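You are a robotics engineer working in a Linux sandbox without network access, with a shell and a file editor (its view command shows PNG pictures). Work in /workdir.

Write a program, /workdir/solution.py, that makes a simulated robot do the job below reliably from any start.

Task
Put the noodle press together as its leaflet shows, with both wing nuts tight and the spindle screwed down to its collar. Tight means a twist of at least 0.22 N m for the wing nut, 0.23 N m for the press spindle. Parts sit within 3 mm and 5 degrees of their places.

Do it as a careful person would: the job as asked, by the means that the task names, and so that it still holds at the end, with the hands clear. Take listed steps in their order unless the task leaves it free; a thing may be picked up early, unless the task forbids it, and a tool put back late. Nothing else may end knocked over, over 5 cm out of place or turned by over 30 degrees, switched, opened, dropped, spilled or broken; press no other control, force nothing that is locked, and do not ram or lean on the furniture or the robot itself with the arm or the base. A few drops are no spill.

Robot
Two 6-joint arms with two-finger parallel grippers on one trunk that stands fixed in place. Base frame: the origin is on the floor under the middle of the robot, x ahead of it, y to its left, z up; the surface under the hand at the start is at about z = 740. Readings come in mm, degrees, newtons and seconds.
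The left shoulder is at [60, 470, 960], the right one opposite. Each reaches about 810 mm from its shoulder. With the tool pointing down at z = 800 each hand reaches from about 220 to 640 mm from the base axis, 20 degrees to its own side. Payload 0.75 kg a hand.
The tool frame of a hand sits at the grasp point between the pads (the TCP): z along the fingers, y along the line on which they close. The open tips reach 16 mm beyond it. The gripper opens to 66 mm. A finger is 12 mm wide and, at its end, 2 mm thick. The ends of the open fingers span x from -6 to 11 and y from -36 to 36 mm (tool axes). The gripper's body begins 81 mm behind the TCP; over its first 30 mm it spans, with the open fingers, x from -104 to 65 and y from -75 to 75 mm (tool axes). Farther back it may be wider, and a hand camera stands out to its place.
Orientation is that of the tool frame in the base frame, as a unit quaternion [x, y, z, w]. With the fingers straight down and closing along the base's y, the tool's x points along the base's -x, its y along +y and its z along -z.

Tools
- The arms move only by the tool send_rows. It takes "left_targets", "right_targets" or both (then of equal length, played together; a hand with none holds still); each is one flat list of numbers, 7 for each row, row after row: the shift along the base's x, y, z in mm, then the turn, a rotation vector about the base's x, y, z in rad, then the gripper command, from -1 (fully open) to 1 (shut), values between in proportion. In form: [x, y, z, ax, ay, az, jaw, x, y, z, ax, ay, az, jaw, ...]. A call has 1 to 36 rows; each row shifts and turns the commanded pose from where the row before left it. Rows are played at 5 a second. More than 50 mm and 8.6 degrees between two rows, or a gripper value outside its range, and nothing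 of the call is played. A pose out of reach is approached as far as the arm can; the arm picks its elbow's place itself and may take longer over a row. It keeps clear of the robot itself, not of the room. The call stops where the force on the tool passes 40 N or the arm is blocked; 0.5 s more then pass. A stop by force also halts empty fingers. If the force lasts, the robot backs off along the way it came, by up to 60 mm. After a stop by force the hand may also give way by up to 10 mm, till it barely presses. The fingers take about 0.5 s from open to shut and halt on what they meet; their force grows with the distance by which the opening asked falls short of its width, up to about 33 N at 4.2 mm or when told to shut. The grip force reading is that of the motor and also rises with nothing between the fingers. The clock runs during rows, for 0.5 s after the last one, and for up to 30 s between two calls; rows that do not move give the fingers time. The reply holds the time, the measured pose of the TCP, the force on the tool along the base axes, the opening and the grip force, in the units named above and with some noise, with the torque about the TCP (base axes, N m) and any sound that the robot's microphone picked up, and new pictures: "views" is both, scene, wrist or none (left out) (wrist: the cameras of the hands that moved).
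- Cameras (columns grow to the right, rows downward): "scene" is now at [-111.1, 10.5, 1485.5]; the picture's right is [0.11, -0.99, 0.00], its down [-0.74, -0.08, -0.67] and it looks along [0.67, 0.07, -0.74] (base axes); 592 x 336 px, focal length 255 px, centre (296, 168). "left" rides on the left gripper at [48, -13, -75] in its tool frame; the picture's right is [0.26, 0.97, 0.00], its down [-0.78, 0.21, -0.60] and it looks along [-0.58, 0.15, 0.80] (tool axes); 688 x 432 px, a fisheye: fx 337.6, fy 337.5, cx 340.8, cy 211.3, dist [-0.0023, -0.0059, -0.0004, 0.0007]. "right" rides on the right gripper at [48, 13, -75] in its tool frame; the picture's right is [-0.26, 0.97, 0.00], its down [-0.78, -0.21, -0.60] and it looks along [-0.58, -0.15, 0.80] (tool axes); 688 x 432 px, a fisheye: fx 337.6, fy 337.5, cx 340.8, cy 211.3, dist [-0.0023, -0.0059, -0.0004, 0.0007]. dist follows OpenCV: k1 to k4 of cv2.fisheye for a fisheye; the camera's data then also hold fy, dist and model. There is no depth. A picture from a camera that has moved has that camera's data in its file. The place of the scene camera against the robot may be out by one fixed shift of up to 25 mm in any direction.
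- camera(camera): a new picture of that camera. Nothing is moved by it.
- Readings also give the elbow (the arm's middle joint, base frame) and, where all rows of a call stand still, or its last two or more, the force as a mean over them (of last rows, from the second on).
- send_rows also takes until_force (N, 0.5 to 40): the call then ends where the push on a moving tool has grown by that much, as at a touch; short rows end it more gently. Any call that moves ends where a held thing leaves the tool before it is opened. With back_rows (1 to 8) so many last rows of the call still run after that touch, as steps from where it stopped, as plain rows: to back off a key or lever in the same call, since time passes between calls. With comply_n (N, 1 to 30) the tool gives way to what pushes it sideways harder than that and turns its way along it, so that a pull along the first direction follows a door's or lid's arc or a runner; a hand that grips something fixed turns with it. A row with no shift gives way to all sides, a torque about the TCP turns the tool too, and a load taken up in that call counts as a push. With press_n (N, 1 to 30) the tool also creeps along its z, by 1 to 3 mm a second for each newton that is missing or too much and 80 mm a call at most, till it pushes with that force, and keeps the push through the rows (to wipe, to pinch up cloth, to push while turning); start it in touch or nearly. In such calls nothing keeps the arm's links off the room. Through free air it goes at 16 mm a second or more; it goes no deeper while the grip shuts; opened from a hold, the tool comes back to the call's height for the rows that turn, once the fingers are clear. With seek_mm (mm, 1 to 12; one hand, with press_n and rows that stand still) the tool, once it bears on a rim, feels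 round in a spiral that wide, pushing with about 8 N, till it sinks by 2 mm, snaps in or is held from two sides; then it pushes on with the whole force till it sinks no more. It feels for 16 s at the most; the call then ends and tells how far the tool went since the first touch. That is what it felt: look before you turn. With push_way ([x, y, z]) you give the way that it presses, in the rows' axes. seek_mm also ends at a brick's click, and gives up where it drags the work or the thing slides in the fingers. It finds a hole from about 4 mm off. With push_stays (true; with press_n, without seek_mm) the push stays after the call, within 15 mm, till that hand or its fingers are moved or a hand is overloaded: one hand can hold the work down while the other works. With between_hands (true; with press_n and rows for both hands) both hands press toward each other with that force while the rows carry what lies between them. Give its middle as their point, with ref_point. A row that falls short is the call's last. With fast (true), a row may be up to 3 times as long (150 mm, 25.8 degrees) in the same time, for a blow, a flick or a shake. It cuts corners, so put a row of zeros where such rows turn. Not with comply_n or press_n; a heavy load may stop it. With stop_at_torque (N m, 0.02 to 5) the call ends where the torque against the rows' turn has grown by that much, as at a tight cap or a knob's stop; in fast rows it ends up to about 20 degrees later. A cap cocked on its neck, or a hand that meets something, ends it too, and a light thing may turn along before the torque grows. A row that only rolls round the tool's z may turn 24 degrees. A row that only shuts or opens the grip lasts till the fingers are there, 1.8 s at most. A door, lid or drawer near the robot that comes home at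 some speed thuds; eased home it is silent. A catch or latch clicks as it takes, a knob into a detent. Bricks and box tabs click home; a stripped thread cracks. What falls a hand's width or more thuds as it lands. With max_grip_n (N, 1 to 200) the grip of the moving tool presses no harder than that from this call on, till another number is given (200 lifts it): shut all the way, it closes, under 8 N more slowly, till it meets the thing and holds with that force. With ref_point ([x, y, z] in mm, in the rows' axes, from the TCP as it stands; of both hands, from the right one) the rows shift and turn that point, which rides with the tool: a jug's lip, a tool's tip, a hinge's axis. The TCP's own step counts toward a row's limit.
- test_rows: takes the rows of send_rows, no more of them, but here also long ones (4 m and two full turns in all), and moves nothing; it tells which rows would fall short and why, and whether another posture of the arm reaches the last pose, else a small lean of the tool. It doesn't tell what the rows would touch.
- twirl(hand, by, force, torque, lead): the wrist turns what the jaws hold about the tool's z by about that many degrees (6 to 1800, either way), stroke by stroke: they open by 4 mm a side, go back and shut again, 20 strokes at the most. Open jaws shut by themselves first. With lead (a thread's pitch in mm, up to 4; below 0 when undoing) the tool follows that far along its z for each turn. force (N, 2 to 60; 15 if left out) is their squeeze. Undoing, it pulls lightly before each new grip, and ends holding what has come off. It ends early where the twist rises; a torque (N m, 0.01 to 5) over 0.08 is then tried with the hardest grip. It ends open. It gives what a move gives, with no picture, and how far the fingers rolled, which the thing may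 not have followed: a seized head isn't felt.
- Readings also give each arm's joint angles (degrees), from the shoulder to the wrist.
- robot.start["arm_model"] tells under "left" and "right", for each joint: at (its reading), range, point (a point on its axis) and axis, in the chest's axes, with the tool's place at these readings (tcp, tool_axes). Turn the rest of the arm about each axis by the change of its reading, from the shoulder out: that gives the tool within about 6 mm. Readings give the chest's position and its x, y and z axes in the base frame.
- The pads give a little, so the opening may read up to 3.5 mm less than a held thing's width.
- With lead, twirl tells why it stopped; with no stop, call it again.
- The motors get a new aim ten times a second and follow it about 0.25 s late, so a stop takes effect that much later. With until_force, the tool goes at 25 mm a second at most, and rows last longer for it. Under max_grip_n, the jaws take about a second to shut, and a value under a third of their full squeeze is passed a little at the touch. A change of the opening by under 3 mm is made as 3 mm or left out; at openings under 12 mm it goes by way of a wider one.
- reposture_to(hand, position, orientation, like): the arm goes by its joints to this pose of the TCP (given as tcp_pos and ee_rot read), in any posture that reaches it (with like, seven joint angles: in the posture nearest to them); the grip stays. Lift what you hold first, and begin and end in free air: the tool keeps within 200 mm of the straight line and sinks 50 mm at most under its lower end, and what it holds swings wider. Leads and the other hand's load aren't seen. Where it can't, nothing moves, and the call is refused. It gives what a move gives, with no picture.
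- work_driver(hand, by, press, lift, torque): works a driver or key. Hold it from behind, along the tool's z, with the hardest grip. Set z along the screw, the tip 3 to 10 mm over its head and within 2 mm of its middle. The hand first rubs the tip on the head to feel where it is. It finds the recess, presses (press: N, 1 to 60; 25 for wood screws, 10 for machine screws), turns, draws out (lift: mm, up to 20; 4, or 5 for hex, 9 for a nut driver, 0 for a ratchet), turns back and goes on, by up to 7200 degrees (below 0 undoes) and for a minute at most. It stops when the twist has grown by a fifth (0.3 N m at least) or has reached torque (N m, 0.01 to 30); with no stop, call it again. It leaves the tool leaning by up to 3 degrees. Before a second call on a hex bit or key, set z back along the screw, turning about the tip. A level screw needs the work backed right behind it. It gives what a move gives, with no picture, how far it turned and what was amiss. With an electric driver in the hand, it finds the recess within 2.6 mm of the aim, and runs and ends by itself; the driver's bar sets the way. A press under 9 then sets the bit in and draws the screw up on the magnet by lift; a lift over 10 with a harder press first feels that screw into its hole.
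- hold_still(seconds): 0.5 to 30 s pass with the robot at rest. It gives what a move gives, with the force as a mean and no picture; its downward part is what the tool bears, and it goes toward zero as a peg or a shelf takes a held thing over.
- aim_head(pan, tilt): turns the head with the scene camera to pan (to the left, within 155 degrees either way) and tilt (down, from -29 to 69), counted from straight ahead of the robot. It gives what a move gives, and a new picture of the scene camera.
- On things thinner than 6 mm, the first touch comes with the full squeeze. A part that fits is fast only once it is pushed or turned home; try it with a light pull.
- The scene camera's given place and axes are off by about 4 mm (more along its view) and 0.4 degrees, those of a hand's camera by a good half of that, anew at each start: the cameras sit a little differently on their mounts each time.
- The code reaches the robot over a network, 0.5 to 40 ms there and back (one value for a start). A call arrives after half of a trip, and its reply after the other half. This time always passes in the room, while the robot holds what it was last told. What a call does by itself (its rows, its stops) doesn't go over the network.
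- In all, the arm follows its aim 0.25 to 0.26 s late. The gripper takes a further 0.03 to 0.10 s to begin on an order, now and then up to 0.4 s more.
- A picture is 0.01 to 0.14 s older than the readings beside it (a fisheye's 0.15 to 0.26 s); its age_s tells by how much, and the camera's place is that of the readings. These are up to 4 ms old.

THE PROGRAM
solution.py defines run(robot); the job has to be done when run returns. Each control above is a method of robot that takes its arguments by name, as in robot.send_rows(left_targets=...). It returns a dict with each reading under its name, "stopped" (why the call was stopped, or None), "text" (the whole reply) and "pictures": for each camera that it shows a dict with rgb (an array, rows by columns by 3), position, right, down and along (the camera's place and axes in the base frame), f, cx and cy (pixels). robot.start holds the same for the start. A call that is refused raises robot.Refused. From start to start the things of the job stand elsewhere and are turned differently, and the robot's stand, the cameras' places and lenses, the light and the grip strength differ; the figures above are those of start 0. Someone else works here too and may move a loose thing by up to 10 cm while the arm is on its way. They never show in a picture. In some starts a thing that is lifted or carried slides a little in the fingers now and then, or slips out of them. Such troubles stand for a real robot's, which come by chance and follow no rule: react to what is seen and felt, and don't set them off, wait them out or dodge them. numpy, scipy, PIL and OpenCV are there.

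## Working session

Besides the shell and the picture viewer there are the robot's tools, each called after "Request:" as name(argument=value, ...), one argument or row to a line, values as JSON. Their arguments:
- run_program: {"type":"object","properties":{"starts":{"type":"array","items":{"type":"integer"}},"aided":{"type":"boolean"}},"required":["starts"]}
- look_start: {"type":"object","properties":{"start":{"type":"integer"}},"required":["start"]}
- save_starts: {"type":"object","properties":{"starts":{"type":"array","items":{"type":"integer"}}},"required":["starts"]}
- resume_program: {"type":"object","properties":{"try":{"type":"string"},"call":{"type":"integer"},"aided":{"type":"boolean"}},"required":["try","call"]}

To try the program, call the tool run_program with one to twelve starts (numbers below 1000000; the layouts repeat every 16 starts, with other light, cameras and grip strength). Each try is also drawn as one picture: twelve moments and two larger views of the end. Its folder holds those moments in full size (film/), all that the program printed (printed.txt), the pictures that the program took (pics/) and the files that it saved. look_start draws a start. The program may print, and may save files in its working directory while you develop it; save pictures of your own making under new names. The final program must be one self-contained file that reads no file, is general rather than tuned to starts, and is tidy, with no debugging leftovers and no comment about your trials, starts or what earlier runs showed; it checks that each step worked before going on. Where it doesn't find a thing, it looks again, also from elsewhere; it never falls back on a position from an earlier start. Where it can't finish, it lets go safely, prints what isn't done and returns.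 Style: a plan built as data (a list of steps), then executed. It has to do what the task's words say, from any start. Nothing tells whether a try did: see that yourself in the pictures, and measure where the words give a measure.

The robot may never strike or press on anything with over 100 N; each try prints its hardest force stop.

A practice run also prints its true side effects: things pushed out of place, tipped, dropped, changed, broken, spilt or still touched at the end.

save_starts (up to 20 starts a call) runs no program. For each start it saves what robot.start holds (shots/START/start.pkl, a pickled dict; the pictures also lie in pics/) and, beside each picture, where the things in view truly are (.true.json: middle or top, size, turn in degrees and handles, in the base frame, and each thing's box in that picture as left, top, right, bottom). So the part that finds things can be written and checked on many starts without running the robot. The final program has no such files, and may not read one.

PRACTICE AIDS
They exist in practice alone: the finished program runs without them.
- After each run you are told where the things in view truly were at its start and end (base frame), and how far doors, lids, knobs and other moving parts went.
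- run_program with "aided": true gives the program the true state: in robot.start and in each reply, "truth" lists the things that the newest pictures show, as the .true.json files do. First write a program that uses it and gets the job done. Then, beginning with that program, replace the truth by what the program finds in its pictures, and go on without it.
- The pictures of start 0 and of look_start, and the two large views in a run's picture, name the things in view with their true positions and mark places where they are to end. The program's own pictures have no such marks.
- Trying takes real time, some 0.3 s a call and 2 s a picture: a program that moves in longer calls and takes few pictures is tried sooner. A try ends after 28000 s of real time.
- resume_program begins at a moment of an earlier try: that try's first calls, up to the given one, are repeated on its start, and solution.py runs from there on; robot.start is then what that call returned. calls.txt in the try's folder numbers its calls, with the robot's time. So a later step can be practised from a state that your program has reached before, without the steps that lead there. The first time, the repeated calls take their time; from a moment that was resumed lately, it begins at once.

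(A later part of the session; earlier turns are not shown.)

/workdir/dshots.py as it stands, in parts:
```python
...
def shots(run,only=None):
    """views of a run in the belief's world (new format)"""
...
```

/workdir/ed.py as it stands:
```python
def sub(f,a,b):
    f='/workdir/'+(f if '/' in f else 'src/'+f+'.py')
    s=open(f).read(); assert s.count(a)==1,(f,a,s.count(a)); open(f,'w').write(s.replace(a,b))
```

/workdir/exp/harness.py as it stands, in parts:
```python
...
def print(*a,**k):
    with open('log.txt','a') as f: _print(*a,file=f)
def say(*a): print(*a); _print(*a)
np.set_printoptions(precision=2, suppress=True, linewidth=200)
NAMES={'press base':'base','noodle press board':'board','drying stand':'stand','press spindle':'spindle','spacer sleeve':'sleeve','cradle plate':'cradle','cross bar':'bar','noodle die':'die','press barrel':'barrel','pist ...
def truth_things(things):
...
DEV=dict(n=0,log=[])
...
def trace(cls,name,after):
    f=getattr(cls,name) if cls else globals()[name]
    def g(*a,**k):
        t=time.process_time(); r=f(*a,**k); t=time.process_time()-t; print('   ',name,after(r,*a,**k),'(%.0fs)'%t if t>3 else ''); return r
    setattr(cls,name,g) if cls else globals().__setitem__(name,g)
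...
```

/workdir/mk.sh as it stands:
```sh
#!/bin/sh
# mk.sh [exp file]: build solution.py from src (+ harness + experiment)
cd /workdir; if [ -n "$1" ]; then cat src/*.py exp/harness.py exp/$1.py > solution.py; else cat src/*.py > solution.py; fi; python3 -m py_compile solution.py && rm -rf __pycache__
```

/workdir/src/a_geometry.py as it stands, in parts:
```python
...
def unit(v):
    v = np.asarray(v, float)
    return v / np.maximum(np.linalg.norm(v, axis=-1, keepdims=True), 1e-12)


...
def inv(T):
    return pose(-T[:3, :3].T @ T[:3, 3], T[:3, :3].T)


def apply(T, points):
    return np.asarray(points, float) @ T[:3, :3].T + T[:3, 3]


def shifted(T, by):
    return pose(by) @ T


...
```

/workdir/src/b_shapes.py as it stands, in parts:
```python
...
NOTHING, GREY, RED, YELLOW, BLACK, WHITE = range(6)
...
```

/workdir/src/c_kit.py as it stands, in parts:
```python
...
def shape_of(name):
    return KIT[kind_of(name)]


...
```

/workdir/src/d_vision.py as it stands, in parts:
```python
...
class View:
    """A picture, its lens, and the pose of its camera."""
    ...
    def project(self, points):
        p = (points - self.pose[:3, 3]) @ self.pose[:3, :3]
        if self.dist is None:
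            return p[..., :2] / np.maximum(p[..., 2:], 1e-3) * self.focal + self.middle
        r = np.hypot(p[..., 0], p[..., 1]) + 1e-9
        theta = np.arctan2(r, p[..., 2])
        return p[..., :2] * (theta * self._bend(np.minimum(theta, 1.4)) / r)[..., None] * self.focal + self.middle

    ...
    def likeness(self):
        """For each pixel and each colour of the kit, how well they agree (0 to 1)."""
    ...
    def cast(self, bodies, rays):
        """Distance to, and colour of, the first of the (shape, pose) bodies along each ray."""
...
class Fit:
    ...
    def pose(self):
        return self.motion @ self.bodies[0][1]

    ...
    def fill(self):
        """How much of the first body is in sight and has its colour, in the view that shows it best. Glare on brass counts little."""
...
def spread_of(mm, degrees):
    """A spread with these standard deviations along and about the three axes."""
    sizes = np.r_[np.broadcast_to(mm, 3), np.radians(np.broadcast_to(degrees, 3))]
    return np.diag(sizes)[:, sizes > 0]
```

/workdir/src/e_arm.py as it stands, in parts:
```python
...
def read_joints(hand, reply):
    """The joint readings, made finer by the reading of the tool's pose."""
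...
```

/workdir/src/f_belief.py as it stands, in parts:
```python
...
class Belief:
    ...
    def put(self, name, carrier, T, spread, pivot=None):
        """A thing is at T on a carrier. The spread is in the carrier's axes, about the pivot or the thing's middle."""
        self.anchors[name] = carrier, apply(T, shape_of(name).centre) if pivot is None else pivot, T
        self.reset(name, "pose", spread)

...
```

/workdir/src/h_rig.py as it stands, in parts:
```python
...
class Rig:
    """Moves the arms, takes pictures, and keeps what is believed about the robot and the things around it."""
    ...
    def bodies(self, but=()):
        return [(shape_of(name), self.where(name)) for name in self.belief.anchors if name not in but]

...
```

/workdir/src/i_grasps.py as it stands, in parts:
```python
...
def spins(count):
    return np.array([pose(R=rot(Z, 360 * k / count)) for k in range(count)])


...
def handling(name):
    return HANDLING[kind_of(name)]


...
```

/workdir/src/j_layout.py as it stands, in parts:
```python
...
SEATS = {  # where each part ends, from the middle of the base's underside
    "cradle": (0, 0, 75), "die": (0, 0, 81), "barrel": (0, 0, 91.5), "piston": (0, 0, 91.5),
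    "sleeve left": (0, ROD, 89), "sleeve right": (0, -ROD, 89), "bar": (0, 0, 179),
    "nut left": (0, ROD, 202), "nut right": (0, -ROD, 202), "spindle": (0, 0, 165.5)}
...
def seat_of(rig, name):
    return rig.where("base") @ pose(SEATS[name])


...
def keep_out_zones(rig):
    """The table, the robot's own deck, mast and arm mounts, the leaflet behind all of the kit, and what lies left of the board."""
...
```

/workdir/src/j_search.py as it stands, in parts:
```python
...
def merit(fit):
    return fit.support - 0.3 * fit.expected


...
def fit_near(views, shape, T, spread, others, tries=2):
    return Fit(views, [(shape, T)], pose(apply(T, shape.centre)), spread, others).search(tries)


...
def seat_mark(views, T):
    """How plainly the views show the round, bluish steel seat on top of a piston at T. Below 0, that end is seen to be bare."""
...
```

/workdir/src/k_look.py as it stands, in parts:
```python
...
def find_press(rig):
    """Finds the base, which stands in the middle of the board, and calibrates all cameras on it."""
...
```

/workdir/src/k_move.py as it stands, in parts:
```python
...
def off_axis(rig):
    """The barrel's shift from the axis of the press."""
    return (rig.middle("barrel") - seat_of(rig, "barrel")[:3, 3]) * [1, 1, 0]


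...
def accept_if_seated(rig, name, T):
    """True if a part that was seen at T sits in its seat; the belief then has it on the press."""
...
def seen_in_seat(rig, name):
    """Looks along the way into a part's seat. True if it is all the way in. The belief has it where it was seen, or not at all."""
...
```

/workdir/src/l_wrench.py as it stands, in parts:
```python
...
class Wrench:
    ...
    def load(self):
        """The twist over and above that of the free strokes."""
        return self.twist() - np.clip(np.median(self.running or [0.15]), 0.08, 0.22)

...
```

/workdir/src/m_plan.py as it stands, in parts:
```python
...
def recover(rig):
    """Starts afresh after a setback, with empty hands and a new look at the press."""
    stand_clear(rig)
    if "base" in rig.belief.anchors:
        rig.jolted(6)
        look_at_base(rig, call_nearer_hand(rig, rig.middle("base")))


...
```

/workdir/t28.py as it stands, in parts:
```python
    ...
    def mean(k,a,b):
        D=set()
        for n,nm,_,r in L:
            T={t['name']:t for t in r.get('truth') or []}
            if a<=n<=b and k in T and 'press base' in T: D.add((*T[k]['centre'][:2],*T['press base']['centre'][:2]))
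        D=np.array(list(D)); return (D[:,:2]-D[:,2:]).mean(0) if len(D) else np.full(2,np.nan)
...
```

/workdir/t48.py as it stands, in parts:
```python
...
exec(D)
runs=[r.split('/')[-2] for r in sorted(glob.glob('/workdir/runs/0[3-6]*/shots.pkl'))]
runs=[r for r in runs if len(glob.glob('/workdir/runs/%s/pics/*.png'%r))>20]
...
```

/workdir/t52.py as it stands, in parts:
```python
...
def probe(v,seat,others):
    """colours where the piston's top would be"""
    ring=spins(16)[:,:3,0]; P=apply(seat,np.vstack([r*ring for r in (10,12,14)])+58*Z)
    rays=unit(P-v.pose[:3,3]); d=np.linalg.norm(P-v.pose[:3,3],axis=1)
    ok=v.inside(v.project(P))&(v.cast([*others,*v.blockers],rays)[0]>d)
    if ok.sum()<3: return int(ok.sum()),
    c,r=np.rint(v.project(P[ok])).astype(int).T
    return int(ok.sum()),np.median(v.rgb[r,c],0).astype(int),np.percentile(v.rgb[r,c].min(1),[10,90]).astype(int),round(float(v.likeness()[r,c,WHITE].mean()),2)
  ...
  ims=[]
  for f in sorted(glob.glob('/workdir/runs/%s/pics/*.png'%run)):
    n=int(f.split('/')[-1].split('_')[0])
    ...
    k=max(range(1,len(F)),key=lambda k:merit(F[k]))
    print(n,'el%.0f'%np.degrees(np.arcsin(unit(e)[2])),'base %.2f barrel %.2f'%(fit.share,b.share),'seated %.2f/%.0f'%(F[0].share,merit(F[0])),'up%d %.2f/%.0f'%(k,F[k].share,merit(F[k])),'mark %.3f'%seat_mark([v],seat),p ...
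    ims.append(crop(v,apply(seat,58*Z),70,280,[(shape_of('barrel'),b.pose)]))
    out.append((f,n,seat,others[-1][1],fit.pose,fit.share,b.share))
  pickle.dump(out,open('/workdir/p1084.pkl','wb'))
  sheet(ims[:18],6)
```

View /workdir/pics/a.png

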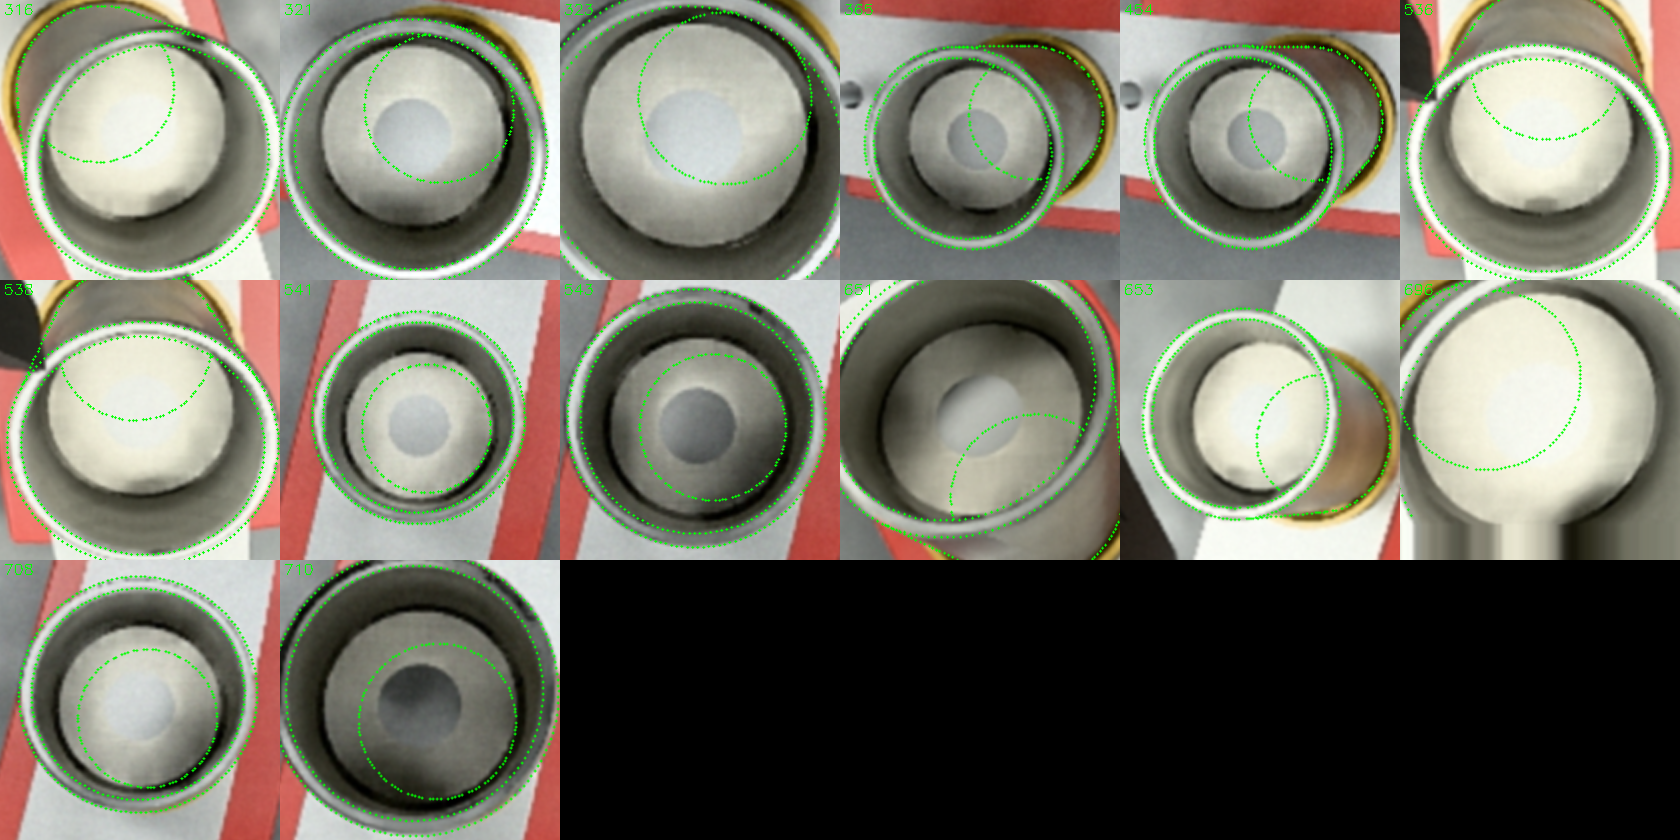

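```bash
cd /workdir; cat > t53.py <<'E'
import sys
src=open('/workdir/t52.py').read(); exec(src[:src.index("out=[]")])
part=int(sys.argv[1]); res=[]
for f in sorted(glob.glob('/workdir/runs/0[3-6]*/shots.pkl'))[part::4]:
    run=f.split('/')[-2]
    if int(run[:3])<39 or len(glob.glob('/workdir/runs/%s/pics/*.png'%run))<40: continue
    want={}
    for s in pickle.load(open(f,'rb')):
        th=s['things']
        if s['owner']=='scene' or 'barrel' not in th or 'base' not in th: continue
        if np.linalg.norm((inv(th['base'])@th['barrel'])[:3,3]-SEATS['barrel'])>4: continue
        if 'bar' in th and th['bar'][2,3]>850: continue
        seat=th['barrel']@pose(np.subtract(SEATS['piston'],SEATS['barrel'])); e=s['pose'][:3,3]-apply(seat,58*Z)
        if unit(e)[2]<0.85 or np.linalg.norm(e)>300: continue
        tp=[t for t in s['truth'] or [] if t['name']=='piston']; tb=[t for t in s['truth'] or [] if t['name']=='press barrel']
        if not tb or abs(tb[0]['centre'][2]-881)>2: continue
        inside=bool(tp) and abs(tp[0]['centre'][2]-872)<2 and np.linalg.norm(np.subtract(tp[0]['centre'],tb[0]['centre'])[:2])<4
        over=bool(tp) and np.linalg.norm(np.subtract(tp[0]['centre'],tb[0]['centre'])[:2])<40
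        bel='piston' in th and np.linalg.norm(th['piston'][:3,3]-seat[:3,3])<5
        if over and not inside: continue
        tag='in' if inside else 'empty' if tp or not bel else '?'
        if sum(w[0]==tag for w in want.values())<(3 if tag=='in' else 8): want[s['n']]=(tag,seat)
    if not want: continue
    V=shots(run,set(want))
    for n,(tag,seat) in want.items():
        v=V[n]; others=[(shape_of(k),T) for k,T in v.things.items() if k not in('piston','board')]
        e=v.pose[:3,3]-apply(seat,58*Z); p=probe(v,seat,others)
        if p[0]>=16: print(tag,run,n,'el%.0f d%.0f'%(np.degrees(np.arcsin(unit(e)[2])),np.linalg.norm(e)),'mark %.3f'%seat_mark([v],seat),*p,flush=True)
E
nproc; for k in 0 1 2 3; do timeout 250 python3 t53.py $k > t53_$k.txt 2>&1 & done; wait; cat t53_?.txt | sort | awk '{c[$1]++; if (c[$1]<=110) print}' | cut -c1-120
```

```text
2
empty 041_start49 286 el73 d176 mark 0.067 48 [72 55  6] [ 3 10] 0.0
empty 041_start57 293 el73 d167 mark 0.108 48 [108  85  20] [10 25] 0.0
empty 041_start57 364 el73 d163 mark 0.075 48 [115  91  21] [ 6 27] 0.0
empty 041_start57 414 el59 d185 mark 0.038 46 [61 47  5] [ 1 13] 0.01
empty 041_start59 255 el83 d164 mark 0.264 47 [79 61  6] [ 1 14] 0.0
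empty 041_start59 275 el73 d169 mark -0.010 48 [115  90  19] [ 7 37] 0.0
empty 041_start59 397 el80 d151 mark 0.301 48 [91 71  8] [ 2 23] 0.0
in 039_start32 285 el66 d184 mark 0.062 48 [216 178 147] [115 156] 0.95
in 039_start32 290 el60 d270 mark 0.011 45 [253 235 209] [198 219] 1.0
in 039_start32 341 el62 d169 mark 0.109 48 [254 238 214] [198 225] 0.99
in 039_start35 257 el63 d252 mark 0.045 48 [241 238 225] [205 233] 1.0
in 039_start38 248 el74 d257 mark 0.043 48 [213 207 193] [174 203] 1.0
in 039_start40 207 el76 d256 mark 0.057 21 [234 234 219] [204 225] 1.0
in 039_start40 248 el66 d260 mark 0.038 48 [229 229 216] [207 223] 1.0
in 039_start44 235 el59 d201 mark 0.015 45 [254 250 235] [220 242] 1.0
in 039_start44 291 el61 d266 mark 0.000 46 [254 254 253] [247 254] 1.0
in 039_start47 239 el77 d258 mark 0.051 48 [231 233 222] [182 241] 0.99
in 040_start50 175 el59 d171 mark 0.056 45 [240 231 200] [179 209] 1.0
in 040_start50 179 el88 d168 mark 0.112 48 [206 197 170] [148 186] 1.0
in 040_start50 181 el88 d137 mark 0.138 48 [145 139 116] [ 69 136] 0.6
in 040_start52 266 el73 d262 mark 0.056 48 [222 216 206] [177 216] 1.0
in 040_start61 171 el59 d165 mark 0.036 46 [238 229 201] [182 220] 1.0
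in 040_start61 212 el71 d263 mark 0.060 19 [203 195 173] [155 199] 1.0
in 041_start49 351 el60 d195 mark 0.052 46 [204 196 182] [162 194] 1.0
in 043_start66 1392 el59 d157 mark 0.025 46 [254 254 244] [227 250] 1.0
in 043_start70 248 el75 d255 mark 0.049 48 [206 202 191] [168 202] 1.0
in 043_start73 256 el64 d257 mark 0.038 48 [237 240 228] [219 234] 1.0
in 043_start74 253 el63 d249 mark 0.000 34 [243 253 251] [218 249] 1.0
in 050_start86 326 el74 d258 mark 0.037 48 [240 227 213] [201 220] 1.0
in 050_start89 259 el64 d257 mark 0.048 48 [252 246 227] [210 235] 1.0
in 050_start89 263 el59 d154 mark 0.073 46 [217 215 196] [168 223] 1.0
in 050_start93 267 el76 d261 mark 0.031 48 [254 245 221] [190 229] 1.0
in 051_start100 194 el58 d170 mark 0.063 46 [243 241 221] [184 239] 0.99
in 051_start87 186 el58 d161 mark 0.055 46 [237 223 200] [176 213] 1.0
in 052_start101 230 el59 d161 mark 0.038 46 [241 237 219] [175 232] 0.98
in 052_start101 249 el72 d150 mark 0.118 48 [249 245 223] [186 242] 1.0
in 052_start101 251 el68 d124 mark 0.168 48 [216 213 194] [138 212] 0.98
in 052_start102 234 el84 d158 mark 0.027 48 [237 231 205] [188 213] 1.0
in 052_start102 236 el82 d132 mark 0.054 48 [225 219 192] [177 201] 1.0
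in 052_start102 262 el83 d158 mark 0.034 48 [220 213 188] [177 196] 1.0
in 052_start103 192 el80 d152 mark 0.106 48 [173 166 160] [104 185] 0.84
in 052_start103 194 el80 d128 mark 0.114 48 [192 184 176] [124 188] 0.92
in 052_start103 211 el80 d148 mark 0.092 48 [178 172 165] [110 192] 0.85
in 052_start104 214 el72 d154 mark 0.039 48 [254 250 231] [223 235] 1.0
in 052_start104 216 el68 d129 mark 0.061 48 [245 237 216] [115 235] 0.92
in 052_start104 239 el72 d154 mark 0.060 48 [243 238 219] [202 227] 1.0
in 052_start109 205 el83 d155 mark 0.121 48 [162 158 146] [124 186] 0.88
in 052_start109 207 el81 d134 mark 0.135 48 [129 125 114] [ 69 137] 0.53
in 052_start109 232 el83 d161 mark 0.083 48 [184 181 167] [142 192] 0.98
in 052_start110 205 el81 d152 mark 0.087 48 [210 194 172] [123 191] 0.94
in 052_start110 207 el80 d128 mark 0.115 48 [212 196 173] [135 187] 0.98
in 052_start110 222 el82 d154 mark 0.059 48 [224 207 184] [135 200] 0.96
in 053_start111 243 el76 d256 mark 0.061 48 [200 211 208] [179 213] 1.0
in 053_start112 181 el59 d160 mark 0.079 46 [215 218 217] [187 233] 0.94
in 053_start113 177 el72 d152 mark 0.091 48 [251 253 244] [209 254] 1.0
in 053_start113 179 el69 d126 mark 0.183 48 [200 201 193] [159 219] 1.0
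in 053_start113 210 el72 d265 mark 0.104 18 [238 239 229] [218 237] 0.95
in 053_start115 266 el64 d259 mark 0.033 48 [228 227 215] [202 220] 1.0
in 053_start122 215 el58 d168 mark 0.027 46 [254 254 233] [204 245] 1.0
in 053_start122 283 el72 d264 mark 0.052 34 [253 234 208] [190 223] 1.0
in 056_start127 237 el75 d254 mark 0.038 48 [252 245 222] [192 232] 1.0
in 056_start131 252 el64 d258 mark 0.027 48 [248 244 235] [229 239] 1.0
in 056_start133 215 el76 d258 mark 0.067 18 [219 219 198] [189 204] 1.0
in 056_start139 194 el59 d163 mark 0.049 46 [232 235 222] [178 234] 1.0
in 056_start139 262 el70 d275 mark -0.008 17 [252 244 226] [190 232] 1.0
```

```bash
cd /workdir; cat > t54.py <<'E'
import sys
exec(open('/workdir/dshots.py').read())
part=int(sys.argv[1])
for f in sorted(glob.glob('/workdir/runs/0[3-6]*/shots.pkl'))[part::2]:
    run=f.split('/')[-2]
    if int(run[:3])<39 or len(glob.glob('/workdir/runs/%s/pics/*.png'%run))<40: continue
    want={}
    for s in pickle.load(open(f,'rb')):
        th=s['things']
        if s['owner']=='scene' or not all(k in th for k in('barrel','base','piston')): continue
        if np.linalg.norm((inv(th['base'])@th['barrel'])[:3,3]-SEATS['barrel'])>4: continue
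        if 'bar' in th and th['bar'][2,3]>850: continue
        seat=th['base']@pose(SEATS['piston']); e=s['pose'][:3,3]-apply(seat,54*Z)
        if not 0.1<unit(e)[2]<0.72 or np.linalg.norm(e)>260: continue
        off=th['piston'][:3,3]-seat[:3,3]
        if np.hypot(*off[:2])>4: continue
        tag='in' if abs(off[2])<3 else 'out' if 30<off[2]<70 else None
        if tag and sum(w[0]==tag for w in want.values())<2: want[s['n']]=(tag,seat,off[2])
    if not want: continue
    V=shots(run,set(want))
    for tag in('in','out'):
        ns=[n for n in want if want[n][0]==tag]
        if not ns: continue
        if tag=='out': ns=ns[-1:]
        vs=[V[n] for n in ns]; seat=want[ns[-1]][1]; others=[(shape_of(k),T) for k,T in vs[-1].things.items() if k not in('piston','board')]
        b=max((fit_near(vs,shape_of('piston'),shifted(seat,r*Z),spread_of((0.8,0.8,2.5),(2,2,0.5)),others) for r in np.r_[35:80:7]),key=merit)
        print(tag,'%.2f %4.0f fill %.2f rise %.0f (%.0f)'%(b.share,merit(b),b.fill(),b.pose[2,3]-seat[2,3],want[ns[-1]][2]),run,ns,[int(np.degrees(np.arcsin(unit(v.pose[:3,3]-apply(seat,54*Z))[2]))) for v in vs],flush=True)
E
for k in 0 1; do timeout 200 python3 t54.py $k > t54_$k.txt 2>&1 & done; wait; cat t54_?.txt | sort | cut -c1-110
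```

```text
in 0.00    0 fill 0.00 rise 35 (0) 040_start32 [194, 196] [18, 11]
in 0.00    0 fill 0.00 rise 35 (0) 041_start49 [334, 336] [27, 20]
in 0.00    0 fill 0.00 rise 35 (0) 043_start65 [201, 203] [25, 17]
in 0.00    0 fill 0.00 rise 35 (0) 043_start66 [1401, 1403] [21, 14]
in 0.00    0 fill 0.00 rise 35 (0) 043_start74 [203, 206] [24, 23]
in 0.00    0 fill 0.00 rise 35 (0) 050_start82 [182, 184] [20, 13]
in 0.00    0 fill 0.00 rise 35 (0) 050_start86 [274, 277] [24, 23]
in 0.01  -12 fill 0.09 rise 70 (0) 043_start70 [195, 198] [20, 24]
in 0.03   -5 fill 0.22 rise 56 (0) 039_start40 [195, 197] [20, 25]
in 0.03  -12 fill 0.20 rise 70 (0) 039_start44 [241, 243] [21, 13]
in 0.08  -11 fill 0.02 rise 81 (0) 039_start38 [200, 203] [19, 23]
in 0.08  -12 fill 0.04 rise 81 (0) 050_start93 [235, 255] [20, 15]
in 0.09  -11 fill 0.43 rise 70 (0) 039_start35 [205, 217] [13, 29]
in 0.09  -12 fill 0.24 rise 30 (0) 040_start52 [196, 207] [7, 23]
in 0.10  -22 fill 0.61 rise 66 (0) 052_start104 [198, 200] [25, 25]
in 0.12   -7 fill 0.11 rise 70 (0) 039_start47 [174, 177] [20, 18]
in 0.14  -12 fill 0.35 rise 33 (0) 050_start89 [209, 220] [13, 31]
in 0.14  -17 fill 0.55 rise 70 (0) 053_start115 [205, 207] [25, 24]
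in 0.16  -18 fill 0.44 rise 45 (0) 052_start109 [197, 199] [25, 25]
in 0.18  -13 fill 0.40 rise 41 (0) 056_start142 [206, 208] [24, 23]
in 0.19   -9 fill 0.16 rise 27 (0) 056_start133 [192, 194] [24, 24]
in 0.19  -20 fill 0.49 rise 77 (0) 040_start55 [195, 208] [19, 24]
in 0.20  -10 fill 0.28 rise 33 (0) 040_start61 [180, 198] [20, 14]
in 0.22   -8 fill 0.49 rise 44 (0) 052_start102 [224, 229] [24, 24]
in 0.23   -2 fill 0.35 rise 30 (0) 043_start73 [207, 218] [13, 24]
in 0.23   -5 fill 0.23 rise 28 (0) 056_start131 [184, 186] [25, 25]
in 0.24   -9 fill 0.70 rise 80 (0) 050_start94 [192, 206] [19, 25]
in 0.25   -3 fill 0.20 rise 28 (0) 052_start101 [232, 234] [25, 25]
in 0.28   -1 fill 0.42 rise 40 (0) 052_start110 [195, 199] [24, 24]
in 0.29   -0 fill 0.46 rise 42 (0) 053_start119 [311, 315] [24, 25]
in 0.31    2 fill 0.36 rise 65 (0) 053_start112 [184, 186] [26, 25]
in 0.31    3 fill 0.40 rise 70 (0) 053_start113 [170, 172] [24, 26]
in 0.33    6 fill 0.51 rise 66 (0) 056_start139 [197, 199] [25, 25]
in 0.36    8 fill 0.43 rise 43 (0) 052_start103 [173, 177] [23, 26]
in 0.37    9 fill 0.48 rise 42 (0) 053_start122 [217, 221] [23, 25]
in 0.40   15 fill 0.51 rise 65 (0) 053_start111 [176, 178] [24, 24]
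in 0.42   15 fill 0.42 rise 63 (0) 056_start130 [204, 206] [24, 24]
in 0.44   22 fill 0.49 rise 64 (0) 056_start127 [169, 171] [26, 24]
out 0.14   -9 fill 0.18 rise 45 (64) 039_start38 [184] [24]
out 0.18  -16 fill 0.67 rise 72 (67) 050_start82 [165] [28]
out 0.20   -8 fill 0.28 rise 45 (63) 039_start40 [180] [26]
out 0.21    1 fill 0.07 rise 36 (36) 052_start102 [217] [25]
out 0.23   -2 fill 0.13 rise 40 (42) 056_start127 [161] [26]
out 0.30    2 fill 0.56 rise 70 (62) 043_start65 [184] [26]
out 0.34    3 fill 0.04 rise 65 (36) 053_start122 [206] [25]
out 0.41    5 fill 0.10 rise 43 (43) 051_start89 [192] [26]
out 0.41    7 fill 0.53 rise 63 (65) 041_start49 [318] [25]
out 0.46   13 fill 0.23 rise 81 (45) 051_start100 [186] [27]
out 0.50   22 fill 0.38 rise 81 (42) 052_start104 [187] [26]
out 0.51   12 fill 0.06 rise 40 (43) 056_start142 [198] [15]
out 0.53   28 fill 0.95 rise 80 (63) 043_start73 [191] [27]
out 0.54   12 fill 0.03 rise 81 (41) 052_start103 [166] [27]
out 0.55   26 fill 0.42 rise 80 (66) 039_start35 [189] [37]
out 0.56   14 fill 0.29 rise 41 (43) 056_start130 [194] [38]
out 0.56   19 fill 0.07 rise 74 (37) 051_start97 [161] [36]
out 0.57   29 fill 0.31 rise 81 (63) 040_start50 [163] [38]
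out 0.58   42 fill 0.84 rise 75 (64) 039_start44 [227] [26]
out 0.59   17 fill 0.72 rise 78 (61) 039_start32 [251] [26]
out 0.60   30 fill 0.43 rise 79 (65) 043_start70 [182] [25]
out 0.60   31 fill 0.24 rise 79 (42) 053_start119 [300] [24]
out 0.61   24 fill 0.45 rise 43 (43) 051_start107 [189] [26]
out 0.61   33 fill 0.62 rise 81 (42) 056_start139 [186] [26]
out 0.61   43 fill 0.95 rise 80 (66) 040_start32 [175] [27]
out 0.63   33 fill 0.63 rise 81 (41) 051_start87 [177] [26]
out 0.63   55 fill 0.96 rise 80 (66) 043_start74 [190] [18]
out 0.64   30 fill 0.31 rise 80 (43) 053_start115 [197] [27]
out 0.64   51 fill 0.97 rise 83 (64) 050_start94 [180] [20]
out 0.65   34 fill 0.48 rise 79 (68) 050_start86 [261] [24]
out 0.66   28 fill 0.48 rise 43 (43) 051_start93 [222] [27]
out 0.66   30 fill 0.49 rise 41 (43) 056_start131 [176] [26]
out 0.66   38 fill 0.58 rise 81 (64) 040_start61 [164] [28]
out 0.66   39 fill 0.60 rise 80 (44) 053_start111 [169] [37]
out 0.68   47 fill 0.97 rise 80 (62) 040_start55 [180] [27]
out 0.69   27 fill 0.37 rise 36 (37) 052_start101 [225] [27]
out 0.70   29 fill 0.41 rise 41 (42) 053_start112 [176] [26]
out 0.70   43 fill 0.53 rise 82 (67) 040_start52 [179] [26]
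out 0.73   24 fill 0.32 rise 40 (41) 052_start109 [189] [26]
out 0.73   40 fill 0.62 rise 45 (44) 052_start110 [184] [27]
out 0.75   46 fill 0.77 rise 80 (66) 043_start66 [1385] [26]
out 0.76   35 fill 0.75 rise 64 (63) 050_start93 [222] [27]
out 0.79   39 fill 0.45 rise 38 (43) 056_start133 [184] [27]
out 0.80   25 fill 0.24 rise 82 (37) 053_start113 [159] [25]
out 0.82   39 fill 0.52 rise 80 (64) 039_start47 [161] [28]
```

```bash
cd /workdir; cat >> src/j_search.py <<'E'


def lies_deep(view, T, others):
    """Whether a view shows a piston at T in the barrel: its white top, and the darker wall over it. An empty barrel shines yellow."""
    circle, eye, pixels = spins(24)[:, :3, 0], view.pose[:3, 3], []
    for rings in (((11, 58), (14, 58)), ((21.3, 62), (21.3, 66))):
        points = apply(T, np.vstack([radius * circle + height * Z for radius, height in rings]))
        uv, hidden_from = view.project(points), view.cast([*others, *view.blockers], unit(points - eye))[0]
        shown = view.inside(uv) & (np.linalg.norm(points - eye, axis=1) < hidden_from)
        if shown.sum() < 12:
            return False
        pixels.append(tuple(np.rint(uv[shown]).astype(int).T[::-1]))
    top, wall = pixels
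    return view.likeness()[top][:, WHITE].mean() > 0.35 and np.median(view.rgb[wall]) < 0.8 * np.median(view.rgb[top])
E
cat > t55.py <<'E'
import sys
exec(open('/workdir/dshots.py').read())
S=open('/workdir/src/j_search.py').read(); S=S[S.index('def lies_deep'):]
exec(S.replace('def lies_deep','def deep2').replace("return view.likeness()[top][:, WHITE].mean() > 0.35 and np.median(view.rgb[wall]) < 0.8 * np.median(view.rgb[top])","return '%.2f white %.2f n%d'%(np.median(view.rgb[wall])/np.median(view.rgb[top]),view.likeness()[top][:, WHITE].mean(),len(wall[0]))"))
part=int(sys.argv[1])
if part==0:
  for f,n,seat,bar,base,s1,s2 in pickle.load(open('/workdir/p1084.pkl','rb')):
    v=View(dict(json.load(open(f[:-3]+'json')),rgb=cv2.imread(f)[...,::-1])); v.blockers=[]
    print('in1084',deep2(v,seat,[(shape_of('barrel'),bar),(shape_of('base'),base)]),n)
for f in sorted(glob.glob('/workdir/runs/0[3-6]*/shots.pkl'))[part::2]:
    run=f.split('/')[-2]
    if int(run[:3])<39 or len(glob.glob('/workdir/runs/%s/pics/*.png'%run))<40: continue
    want={}
    for s in pickle.load(open(f,'rb')):
        th=s['things']
        if s['owner']=='scene' or 'barrel' not in th or 'base' not in th: continue
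        if np.linalg.norm((inv(th['base'])@th['barrel'])[:3,3]-SEATS['barrel'])>4: continue
        if 'bar' in th and th['bar'][2,3]>850: continue
        seat=th['barrel']@pose(np.subtract(SEATS['piston'],SEATS['barrel'])); e=s['pose'][:3,3]-apply(seat,58*Z)
        if unit(e)[2]<0.7 or np.linalg.norm(e)>270: continue
        tp=[t for t in s['truth'] or [] if t['name']=='piston']; tb=[t for t in s['truth'] or [] if t['name']=='press barrel']
        if not tb or abs(tb[0]['centre'][2]-881)>2: continue
        inside=bool(tp) and abs(tp[0]['centre'][2]-872)<2 and np.linalg.norm(np.subtract(tp[0]['centre'],tb[0]['centre'])[:2])<4
        over=bool(tp) and np.linalg.norm(np.subtract(tp[0]['centre'],tb[0]['centre'])[:2])<40
        bel='piston' in th and np.linalg.norm(th['piston'][:3,3]-seat[:3,3])<5
        if over and not inside and tp[0]['centre'][2]>872+80: continue
        tag='in' if inside else 'out' if over else 'empty' if tp or not bel else '?'
        if sum(w[0]==tag for w in want.values())<(2 if tag=='in' else 8): want[s['n']]=(tag,seat)
    if not want: continue
    V=shots(run,set(want))
    for n,(tag,seat) in want.items():
        v=V[n]; others=[(shape_of(k),T) for k,T in v.things.items() if k not in('piston','board')]
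        e=v.pose[:3,3]-apply(seat,58*Z)
        print(tag,deep2(v,seat,others),run[:3]+run[9:],n,'el%.0f d%.0f'%(np.degrees(np.arcsin(unit(e)[2])),np.linalg.norm(e)),flush=True)
E
for k in 0 1; do timeout 200 python3 t55.py $k > t55_$k.txt 2>&1 & done; wait; cat t55_?.txt | sort | cut -c1-80 | paste - -
```

```text
empty 0.55 white 0.02 n26 04157 339 el56 d158	empty 0.56 white 0.00 n26 04157 270 el58 d197
empty 0.56 white 0.05 n27 04157 268 el56 d158	empty 0.64 white 0.00 n26 04157 341 el58 d199
empty 0.66 white 0.00 n24 04159 253 el51 d208	empty 0.76 white 0.00 n33 04157 293 el73 d167
empty 0.86 white 0.00 n33 04159 275 el73 d169	empty 1.02 white 0.00 n27 04149 286 el73 d176
empty 1.37 white 0.00 n48 04159 397 el80 d151	empty 2.14 white 0.00 n34 04159 255 el83 d164
empty False 04157 272 el45 d204	empty False 04157 274 el53 d184
empty False 04157 343 el45 d203	empty False 04159 346 el50 d190
empty False 04159 441 el78 d250	in 0.40 white 0.81 n48 052103 192 el80 d152
in 0.43 white 0.92 n48 052110 205 el81 d152	in 0.45 white 0.85 n48 052109 205 el83 d155
in 0.48 white 1.00 n34 053113 177 el72 d152	in 0.50 white 1.00 n12 056133 215 el76 d258
in 0.50 white 1.00 n26 03938 194 el58 d201	in 0.50 white 1.00 n26 04061 174 el57 d163
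in 0.50 white 1.00 n34 052101 249 el72 d150	in 0.51 white 1.00 n48 052102 234 el84 d158
in 0.53 white 0.99 n27 052103 171 el58 d162	in 0.53 white 1.00 n27 04149 325 el58 d168
in 0.53 white 1.00 n27 053115 203 el57 d161	in 0.53 white 1.00 n33 052104 214 el72 d154
in 0.54 white 1.00 n26 04050 170 el58 d167	in 0.54 white 1.00 n27 056127 167 el58 d161
in 0.55 white 0.98 n27 051100 194 el58 d170	in 0.55 white 0.99 n27 04370 189 el58 d166
in 0.55 white 1.00 n26 03932 261 el58 d167	in 0.56 white 0.99 n26 052109 195 el58 d165
in 0.56 white 0.99 n27 052101 230 el59 d161	in 0.56 white 1.00 n26 04032 185 el58 d165
in 0.57 white 0.99 n26 04374 197 el56 d163	in 0.58 white 0.94 n27 053112 181 el59 d160
in 0.58 white 1.00 n26 04055 189 el58 d199	in 0.58 white 1.00 n27 03938 192 el57 d165
in 0.58 white 1.00 n27 04055 187 el57 d158	in 0.58 white 1.00 n27 05094 186 el57 d160
in 0.58 white 1.00 n27 056139 194 el59 d163	in 0.59 white 0.99 n27 03935 197 el57 d160
in 0.59 white 0.99 n27 053113 168 el58 d161	in 0.59 white 1.00 n27 04061 171 el59 d165
in 0.59 white 1.00 n27 052102 222 el58 d163	in 0.59 white 1.00 n27 053122 215 el58 d168
in 0.60 white 0.99 n26 03947 168 el57 d161	in 0.60 white 1.00 n26 03944 235 el59 d201
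in 0.60 white 1.00 n26 04050 173 el58 d168	in 0.60 white 1.00 n26 05193 232 el56 d161
in 0.61 white 0.94 n27 05197 168 el57 d157	in 0.61 white 0.99 n26 04365 192 el57 d157
in 0.61 white 0.99 n27 03940 187 el57 d160	in 0.61 white 1.00 n22 04149 349 el45 d237
in 0.61 white 1.00 n26 03940 190 el57 d164	in 0.61 white 1.00 n26 05189 197 el57 d159
in 0.61 white 1.00 n27 05187 186 el58 d161	in 0.61 white 1.00 n27 053119 309 el57 d161
in 0.61 white 1.00 n27 056133 190 el56 d162	in 0.62 white 0.99 n27 05082 173 el58 d162
in 0.62 white 0.99 n27 052110 193 el57 d158	in 0.62 white 1.00 n27 04373 198 el58 d161
in 0.62 white 1.00 n27 056142 204 el56 d159	in 0.63 white 0.97 n27 056130 201 el58 d164
in 0.63 white 1.00 n27 051107 198 el58 d159	in 0.64 white 1.00 n26 05093 229 el58 d162
in 0.65 white 0.98 n26 053111 174 el56 d162	in 0.65 white 1.00 n27 05086 268 el58 d165
in 0.65 white 1.00 n28 04052 187 el58 d162	in 0.66 white 1.00 n26 05089 202 el57 d162
in 0.67 white 0.99 n27 03944 233 el57 d160	in 0.67 white 1.00 n27 052104 196 el57 d162
in 0.70 white 0.99 n27 056131 182 el57 d158	in 0.70 white 1.00 n27 03932 258 el56 d164
in 0.70 white 1.00 n27 04032 182 el58 d166	in 0.70 white 1.00 n33 05093 267 el76 d261
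in 0.76 white 1.00 n27 04366 1392 el59 d157	in False 03935 214 el79 d194
in False 03947 186 el73 d244	in False 04052 205 el67 d196
in False 04365 208 el71 d262	in False 04366 1409 el79 d242
in False 04370 206 el77 d257	in False 04373 216 el78 d198
in False 04374 214 el76 d250	in False 05082 191 el78 d247
in False 05086 286 el76 d253	in False 05089 217 el79 d196
in False 05094 204 el53 d183	in False 053111 200 el73 d244
in False 053112 207 el78 d246	in False 053115 225 el69 d211
in False 053119 333 el74 d245	in False 053122 240 el77 d257
in False 056127 192 el74 d243	in False 056130 227 el79 d249
in False 056131 205 el69 d209	in False 056139 219 el46 d231
in False 056142 227 el72 d239	in1084 0.35 white 0.90 n48 321
in1084 0.40 white 0.96 n48 323	in1084 0.41 white 0.60 n48 543
in1084 0.43 white 0.63 n31 651	in1084 0.43 white 0.99 n48 541
in1084 0.44 white 0.95 n48 708	in1084 0.45 white 0.38 n48 710
in1084 0.45 white 0.90 n32 454	in1084 0.47 white 0.83 n32 365
in1084 0.49 white 0.99 n34 316	in1084 0.50 white 1.00 n32 536
in1084 0.51 white 0.99 n32 538	in1084 0.52 white 1.00 n30 653
in1084 0.53 white 1.00 n32 696	
```

```bash
cd /workdir; python3 - <<'E'
from ed import sub
sub('j_search','< 0.8 * np.median(view.rgb[top])','< 0.85 * np.median(view.rgb[top])')
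sub('k_move','''        seat, others = seat_of(rig, name), rig.bodies([name])
        best = max(''','''        seat, others = seat_of(rig, name), rig.bodies([name])
        if name == "piston" and view.found["barrel"] and lies_deep(view, shifted(seat, off_axis(rig)), others):
            return accept_if_seated(rig, name, seat)
        best = max(''')
E
cat > exp/deep.py <<'E'
trace(None,'lies_deep',lambda r,*a:str(r))
def main(robot):
    now=robot.start; robot.start=pickle.load(open('/workdir/shots/1084/start.pkl','rb')); rig=Rig(robot)
    rig.reply=robot.hold_still(seconds=0.5)
    for h,a in rig.arms.items(): a.q=a.aim=read_joints(h,rig.reply)
    find_press(rig)
    for n in ('cradle','die','barrel','piston'): rig.belief.put(n,'base',pose(SEATS[n]),handling(n).play)
    rig.keep_out=keep_out_zones(rig)
    for k in range(3):
        c=DEV['n']; say(seen_in_seat(rig,'piston'),DEV['n']-c); recover(rig)
E
./mk.sh deep; sed -n 305,312p runs/070_start1084/calls.txt
```

```text
305 1017.5 s send_rows
306 1021.2 s send_rows
307 1021.9 s send_rows
308 1026.2 s send_rows
309 1026.9 s send_rows
310 1034.2 s send_rows
311 1041.6 s send_rows
312 1042.3 s send_rows
```

Request:
save_starts(
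  starts=[1084],
)

```text
shots/1084: start.pkl, pics/000_scene.true.json, pics/000_right.true.json, pics/000_left.true.json
```

Request:
resume_program(
  try="070_start1084",
  call=309,
  aided=true,
)

```text
start 1084: the program ran to its end; ended at 1050 s after 10 calls; force stops 0; side effects: none; picture: runs/072_start1084/film.png
truly, at the start (base frame, mm): cradle plate middle [292.0, 240.0, 759.0], turned -90.0 degrees; noodle die middle [539.0, 111.0, 764.0], turned -5.0 degrees; press barrel middle [452.0, 218.0, 789.0], turned 53.0 degrees; piston middle [437.0, 424.0, 760.0], turned -4.0 degrees; spacer sleeve middle [477.0, -207.0, 807.0], turned -90.0 degrees; spacer sleeve middle [477.0, -257.0, 807.0], turned -90.0 degrees; cross bar middle [477.0, 291.0, 760.0], turned -1.0 degrees; wing nut middle [364.0, -188.0, 761.0], turned -166.0 degrees; wing nut middle [313.0, -94.0, 761.0], turned -64.0 degrees; press spindle middle [477.0, -315.0, 803.0], turned 0.0 degrees; press base middle [407.0, -10.0, 857.0], turned -90.0 degrees; noodle press board middle [407.0, -10.0, 746.0], turned -90.0 degrees; staff t-shirt middle [574.0, 522.0, 784.0], its own corners (two of the hem, then the upper outer ends) [[480.0, 514.0, 744.0], [585.0, 541.0, 742.0], [494.0, 393.0, 752.0], [504.0, 582.0, 741.0]], the middle of its top edge [685.0, 490.0, 745.0], 12% lying open; drying stand middle [477.0, -265.0, 775.0], turned -90.0 degrees; noodle press leaflet middle [732.0, -23.0, 873.0], turned -87.0 degrees
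truly, at the end (base frame, mm): cradle plate middle [410.0, -13.0, 834.0], turned 88.0 degrees; noodle die middle [410.0, -14.0, 845.0], turned 75.0 degrees; press barrel middle [410.0, -15.0, 881.0], turned -128.0 degrees; piston middle [410.0, -16.0, 872.0], turned -156.0 degrees; spacer sleeve middle [477.0, -207.0, 807.0], turned -90.0 degrees; spacer sleeve middle [477.0, -257.0, 807.0], turned -90.0 degrees; cross bar middle [477.0, 291.0, 760.0], turned -1.0 degrees; wing nut middle [367.0, -188.0, 760.0], turned -166.0 degrees; wing nut middle [315.0, -97.0, 760.0], turned -64.0 degrees; press spindle middle [477.0, -315.0, 803.0], turned 0.0 degrees; press base middle [410.0, -12.0, 857.0], turned -92.0 degrees; noodle press board middle [407.0, -10.0, 746.0], turned -90.0 degrees; drying stand middle [477.0, -265.0, 775.0], turned -90.0 degrees; noodle press leaflet middle [732.0, -23.0, 873.0], turned -87.0 degrees
, in call_nearer_hand
    park(rig, other(hand))
    ~~~~^^^^^^^^^^^^^^^^^^
  File "solution.py", line 1842, in park
    rig.travel(hand, rest_posture(hand))
    ~~~~~~~~~~^^^^^^^^^^^^^^^^^^^^^^^^^^
  File "solution.py", line 1239, in travel
    raise Blocked("the %s arm can't go that way" % hand)
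<run_path>.Blocked: the left arm can't go that way

real 23 s, cpu 3, calls 9, 184 MB
```

```bash
cd /workdir; cut -c1-220 runs/072_start1084/log.txt | head -40; head -30 runs/072_start1084/printed.txt | cut -c1-200; tail -12 runs/072_start1084/calls.txt; ls runs | tail -3
```

```text
    hunt base 26/0.50[419  -5 752] -4/0.25[ 695 -154  752] 
 #5 look left | base 0.59/137 z1.1 | board 0.34/33 z0.6
    gauge 0.91/165 z1.4 
 #8 look right | base 0.54/186 z1.7 | board 0.47/28 z0.7
    gauge 0.93/171 z2.2 
 #9 send_rows STOPPED None ['left hand out of reach, approached as far as the arm can: row 4 (row 4: joint 5 at its end (1 is at the shoulder); short by 33.0 mm and 3.0 degrees)']
Traceback (most recent call last):
  File "solution.py", line 2964, in run
    try: main(robot)
         ~~~~^^^^^^^
  File "solution.py", line 2985, in main
    c=DEV['n']; say(seen_in_seat(rig,'piston'),DEV['n']-c); recover(rig)
                    ~~~~~~~~~~~~^^^^^^^^^^^^^^
  File "solution.py", line 2895, in g
    t=time.process_time(); r=f(*a,**k); t=time.process_time()-t; print('   ',name,after(r,*a,**k),'(%.0fs)'%t if t>3 else ''); return r
                             ~^^^^^^^^
  File "solution.py", line 2444, in seen_in_seat
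    for view in islice(views_of(rig, name, point, how.elevations[1], 130 + shape.radius, [way_in]), 2):
                ~~~~~~^^^^^^^^^^^^^^^^^^^^^^^^^^^^^^^^^^^^^^^^^^^^^^^^^^^^^^^^^^^^^^^^^^^^^^^^^^^^^^^^
  File "solution.py", line 1906, in views_of
    hand, across = call_nearer_hand(rig, point), None
                   ~~~~~~~~~~~~~~~~^^^^^^^^^^^^
  File "solution.py", line 1848, in call_nearer_hand
    park(rig, other(hand))
    ~~~~^^^^^^^^^^^^^^^^^^
  File "solution.py", line 1842, in park
    rig.travel(hand, rest_posture(hand))
    ~~~~~~~~~~^^^^^^^^^^^^^^^^^^^^^^^^^^
  File "solution.py", line 1239, in travel
    raise Blocked("the %s arm can't go that way" % hand)
<run_path>.Blocked: the left arm can't go that way

, in call_nearer_hand
    park(rig, other(hand))
    ~~~~^^^^^^^^^^^^^^^^^^
  File "solution.py", line 1842, in park
    rig.travel(hand, rest_posture(hand))
    ~~~~~~~~~~^^^^^^^^^^^^^^^^^^^^^^^^^^
  File "solution.py", line 1239, in travel
    raise Blocked("the %s arm can't go that way" % hand)
, in call_nearer_hand
    park(rig, other(hand))
    ~~~~^^^^^^^^^^^^^^^^^^
  File "solution.py", line 1842, in park
    rig.travel(hand, rest_posture(hand))
    ~~~~~~~~~~^^^^^^^^^^^^^^^^^^^^^^^^^^
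  File "solution.py", line 1239, in travel
    raise Blocked("the %s arm can't go that way" % hand)
<run_path>.Blocked: the left arm can't go that way

real 23 s, cpu 3, calls 9, 184 MB
308 1026.2 s send_rows
309 1026.9 s send_rows
310 1027.9 s hold_still
311 1031.8 s send_rows
312 1032.8 s aim_head
313 1035.3 s send_rows
314 1039.2 s send_rows
315 1040.8 s send_rows
316 1044.0 s send_rows
317 1047.6 s send_rows
318 1048.5 s send_rows
319 1050.1 s send_rows
070_start1080
070_start1084
072_start1084
```

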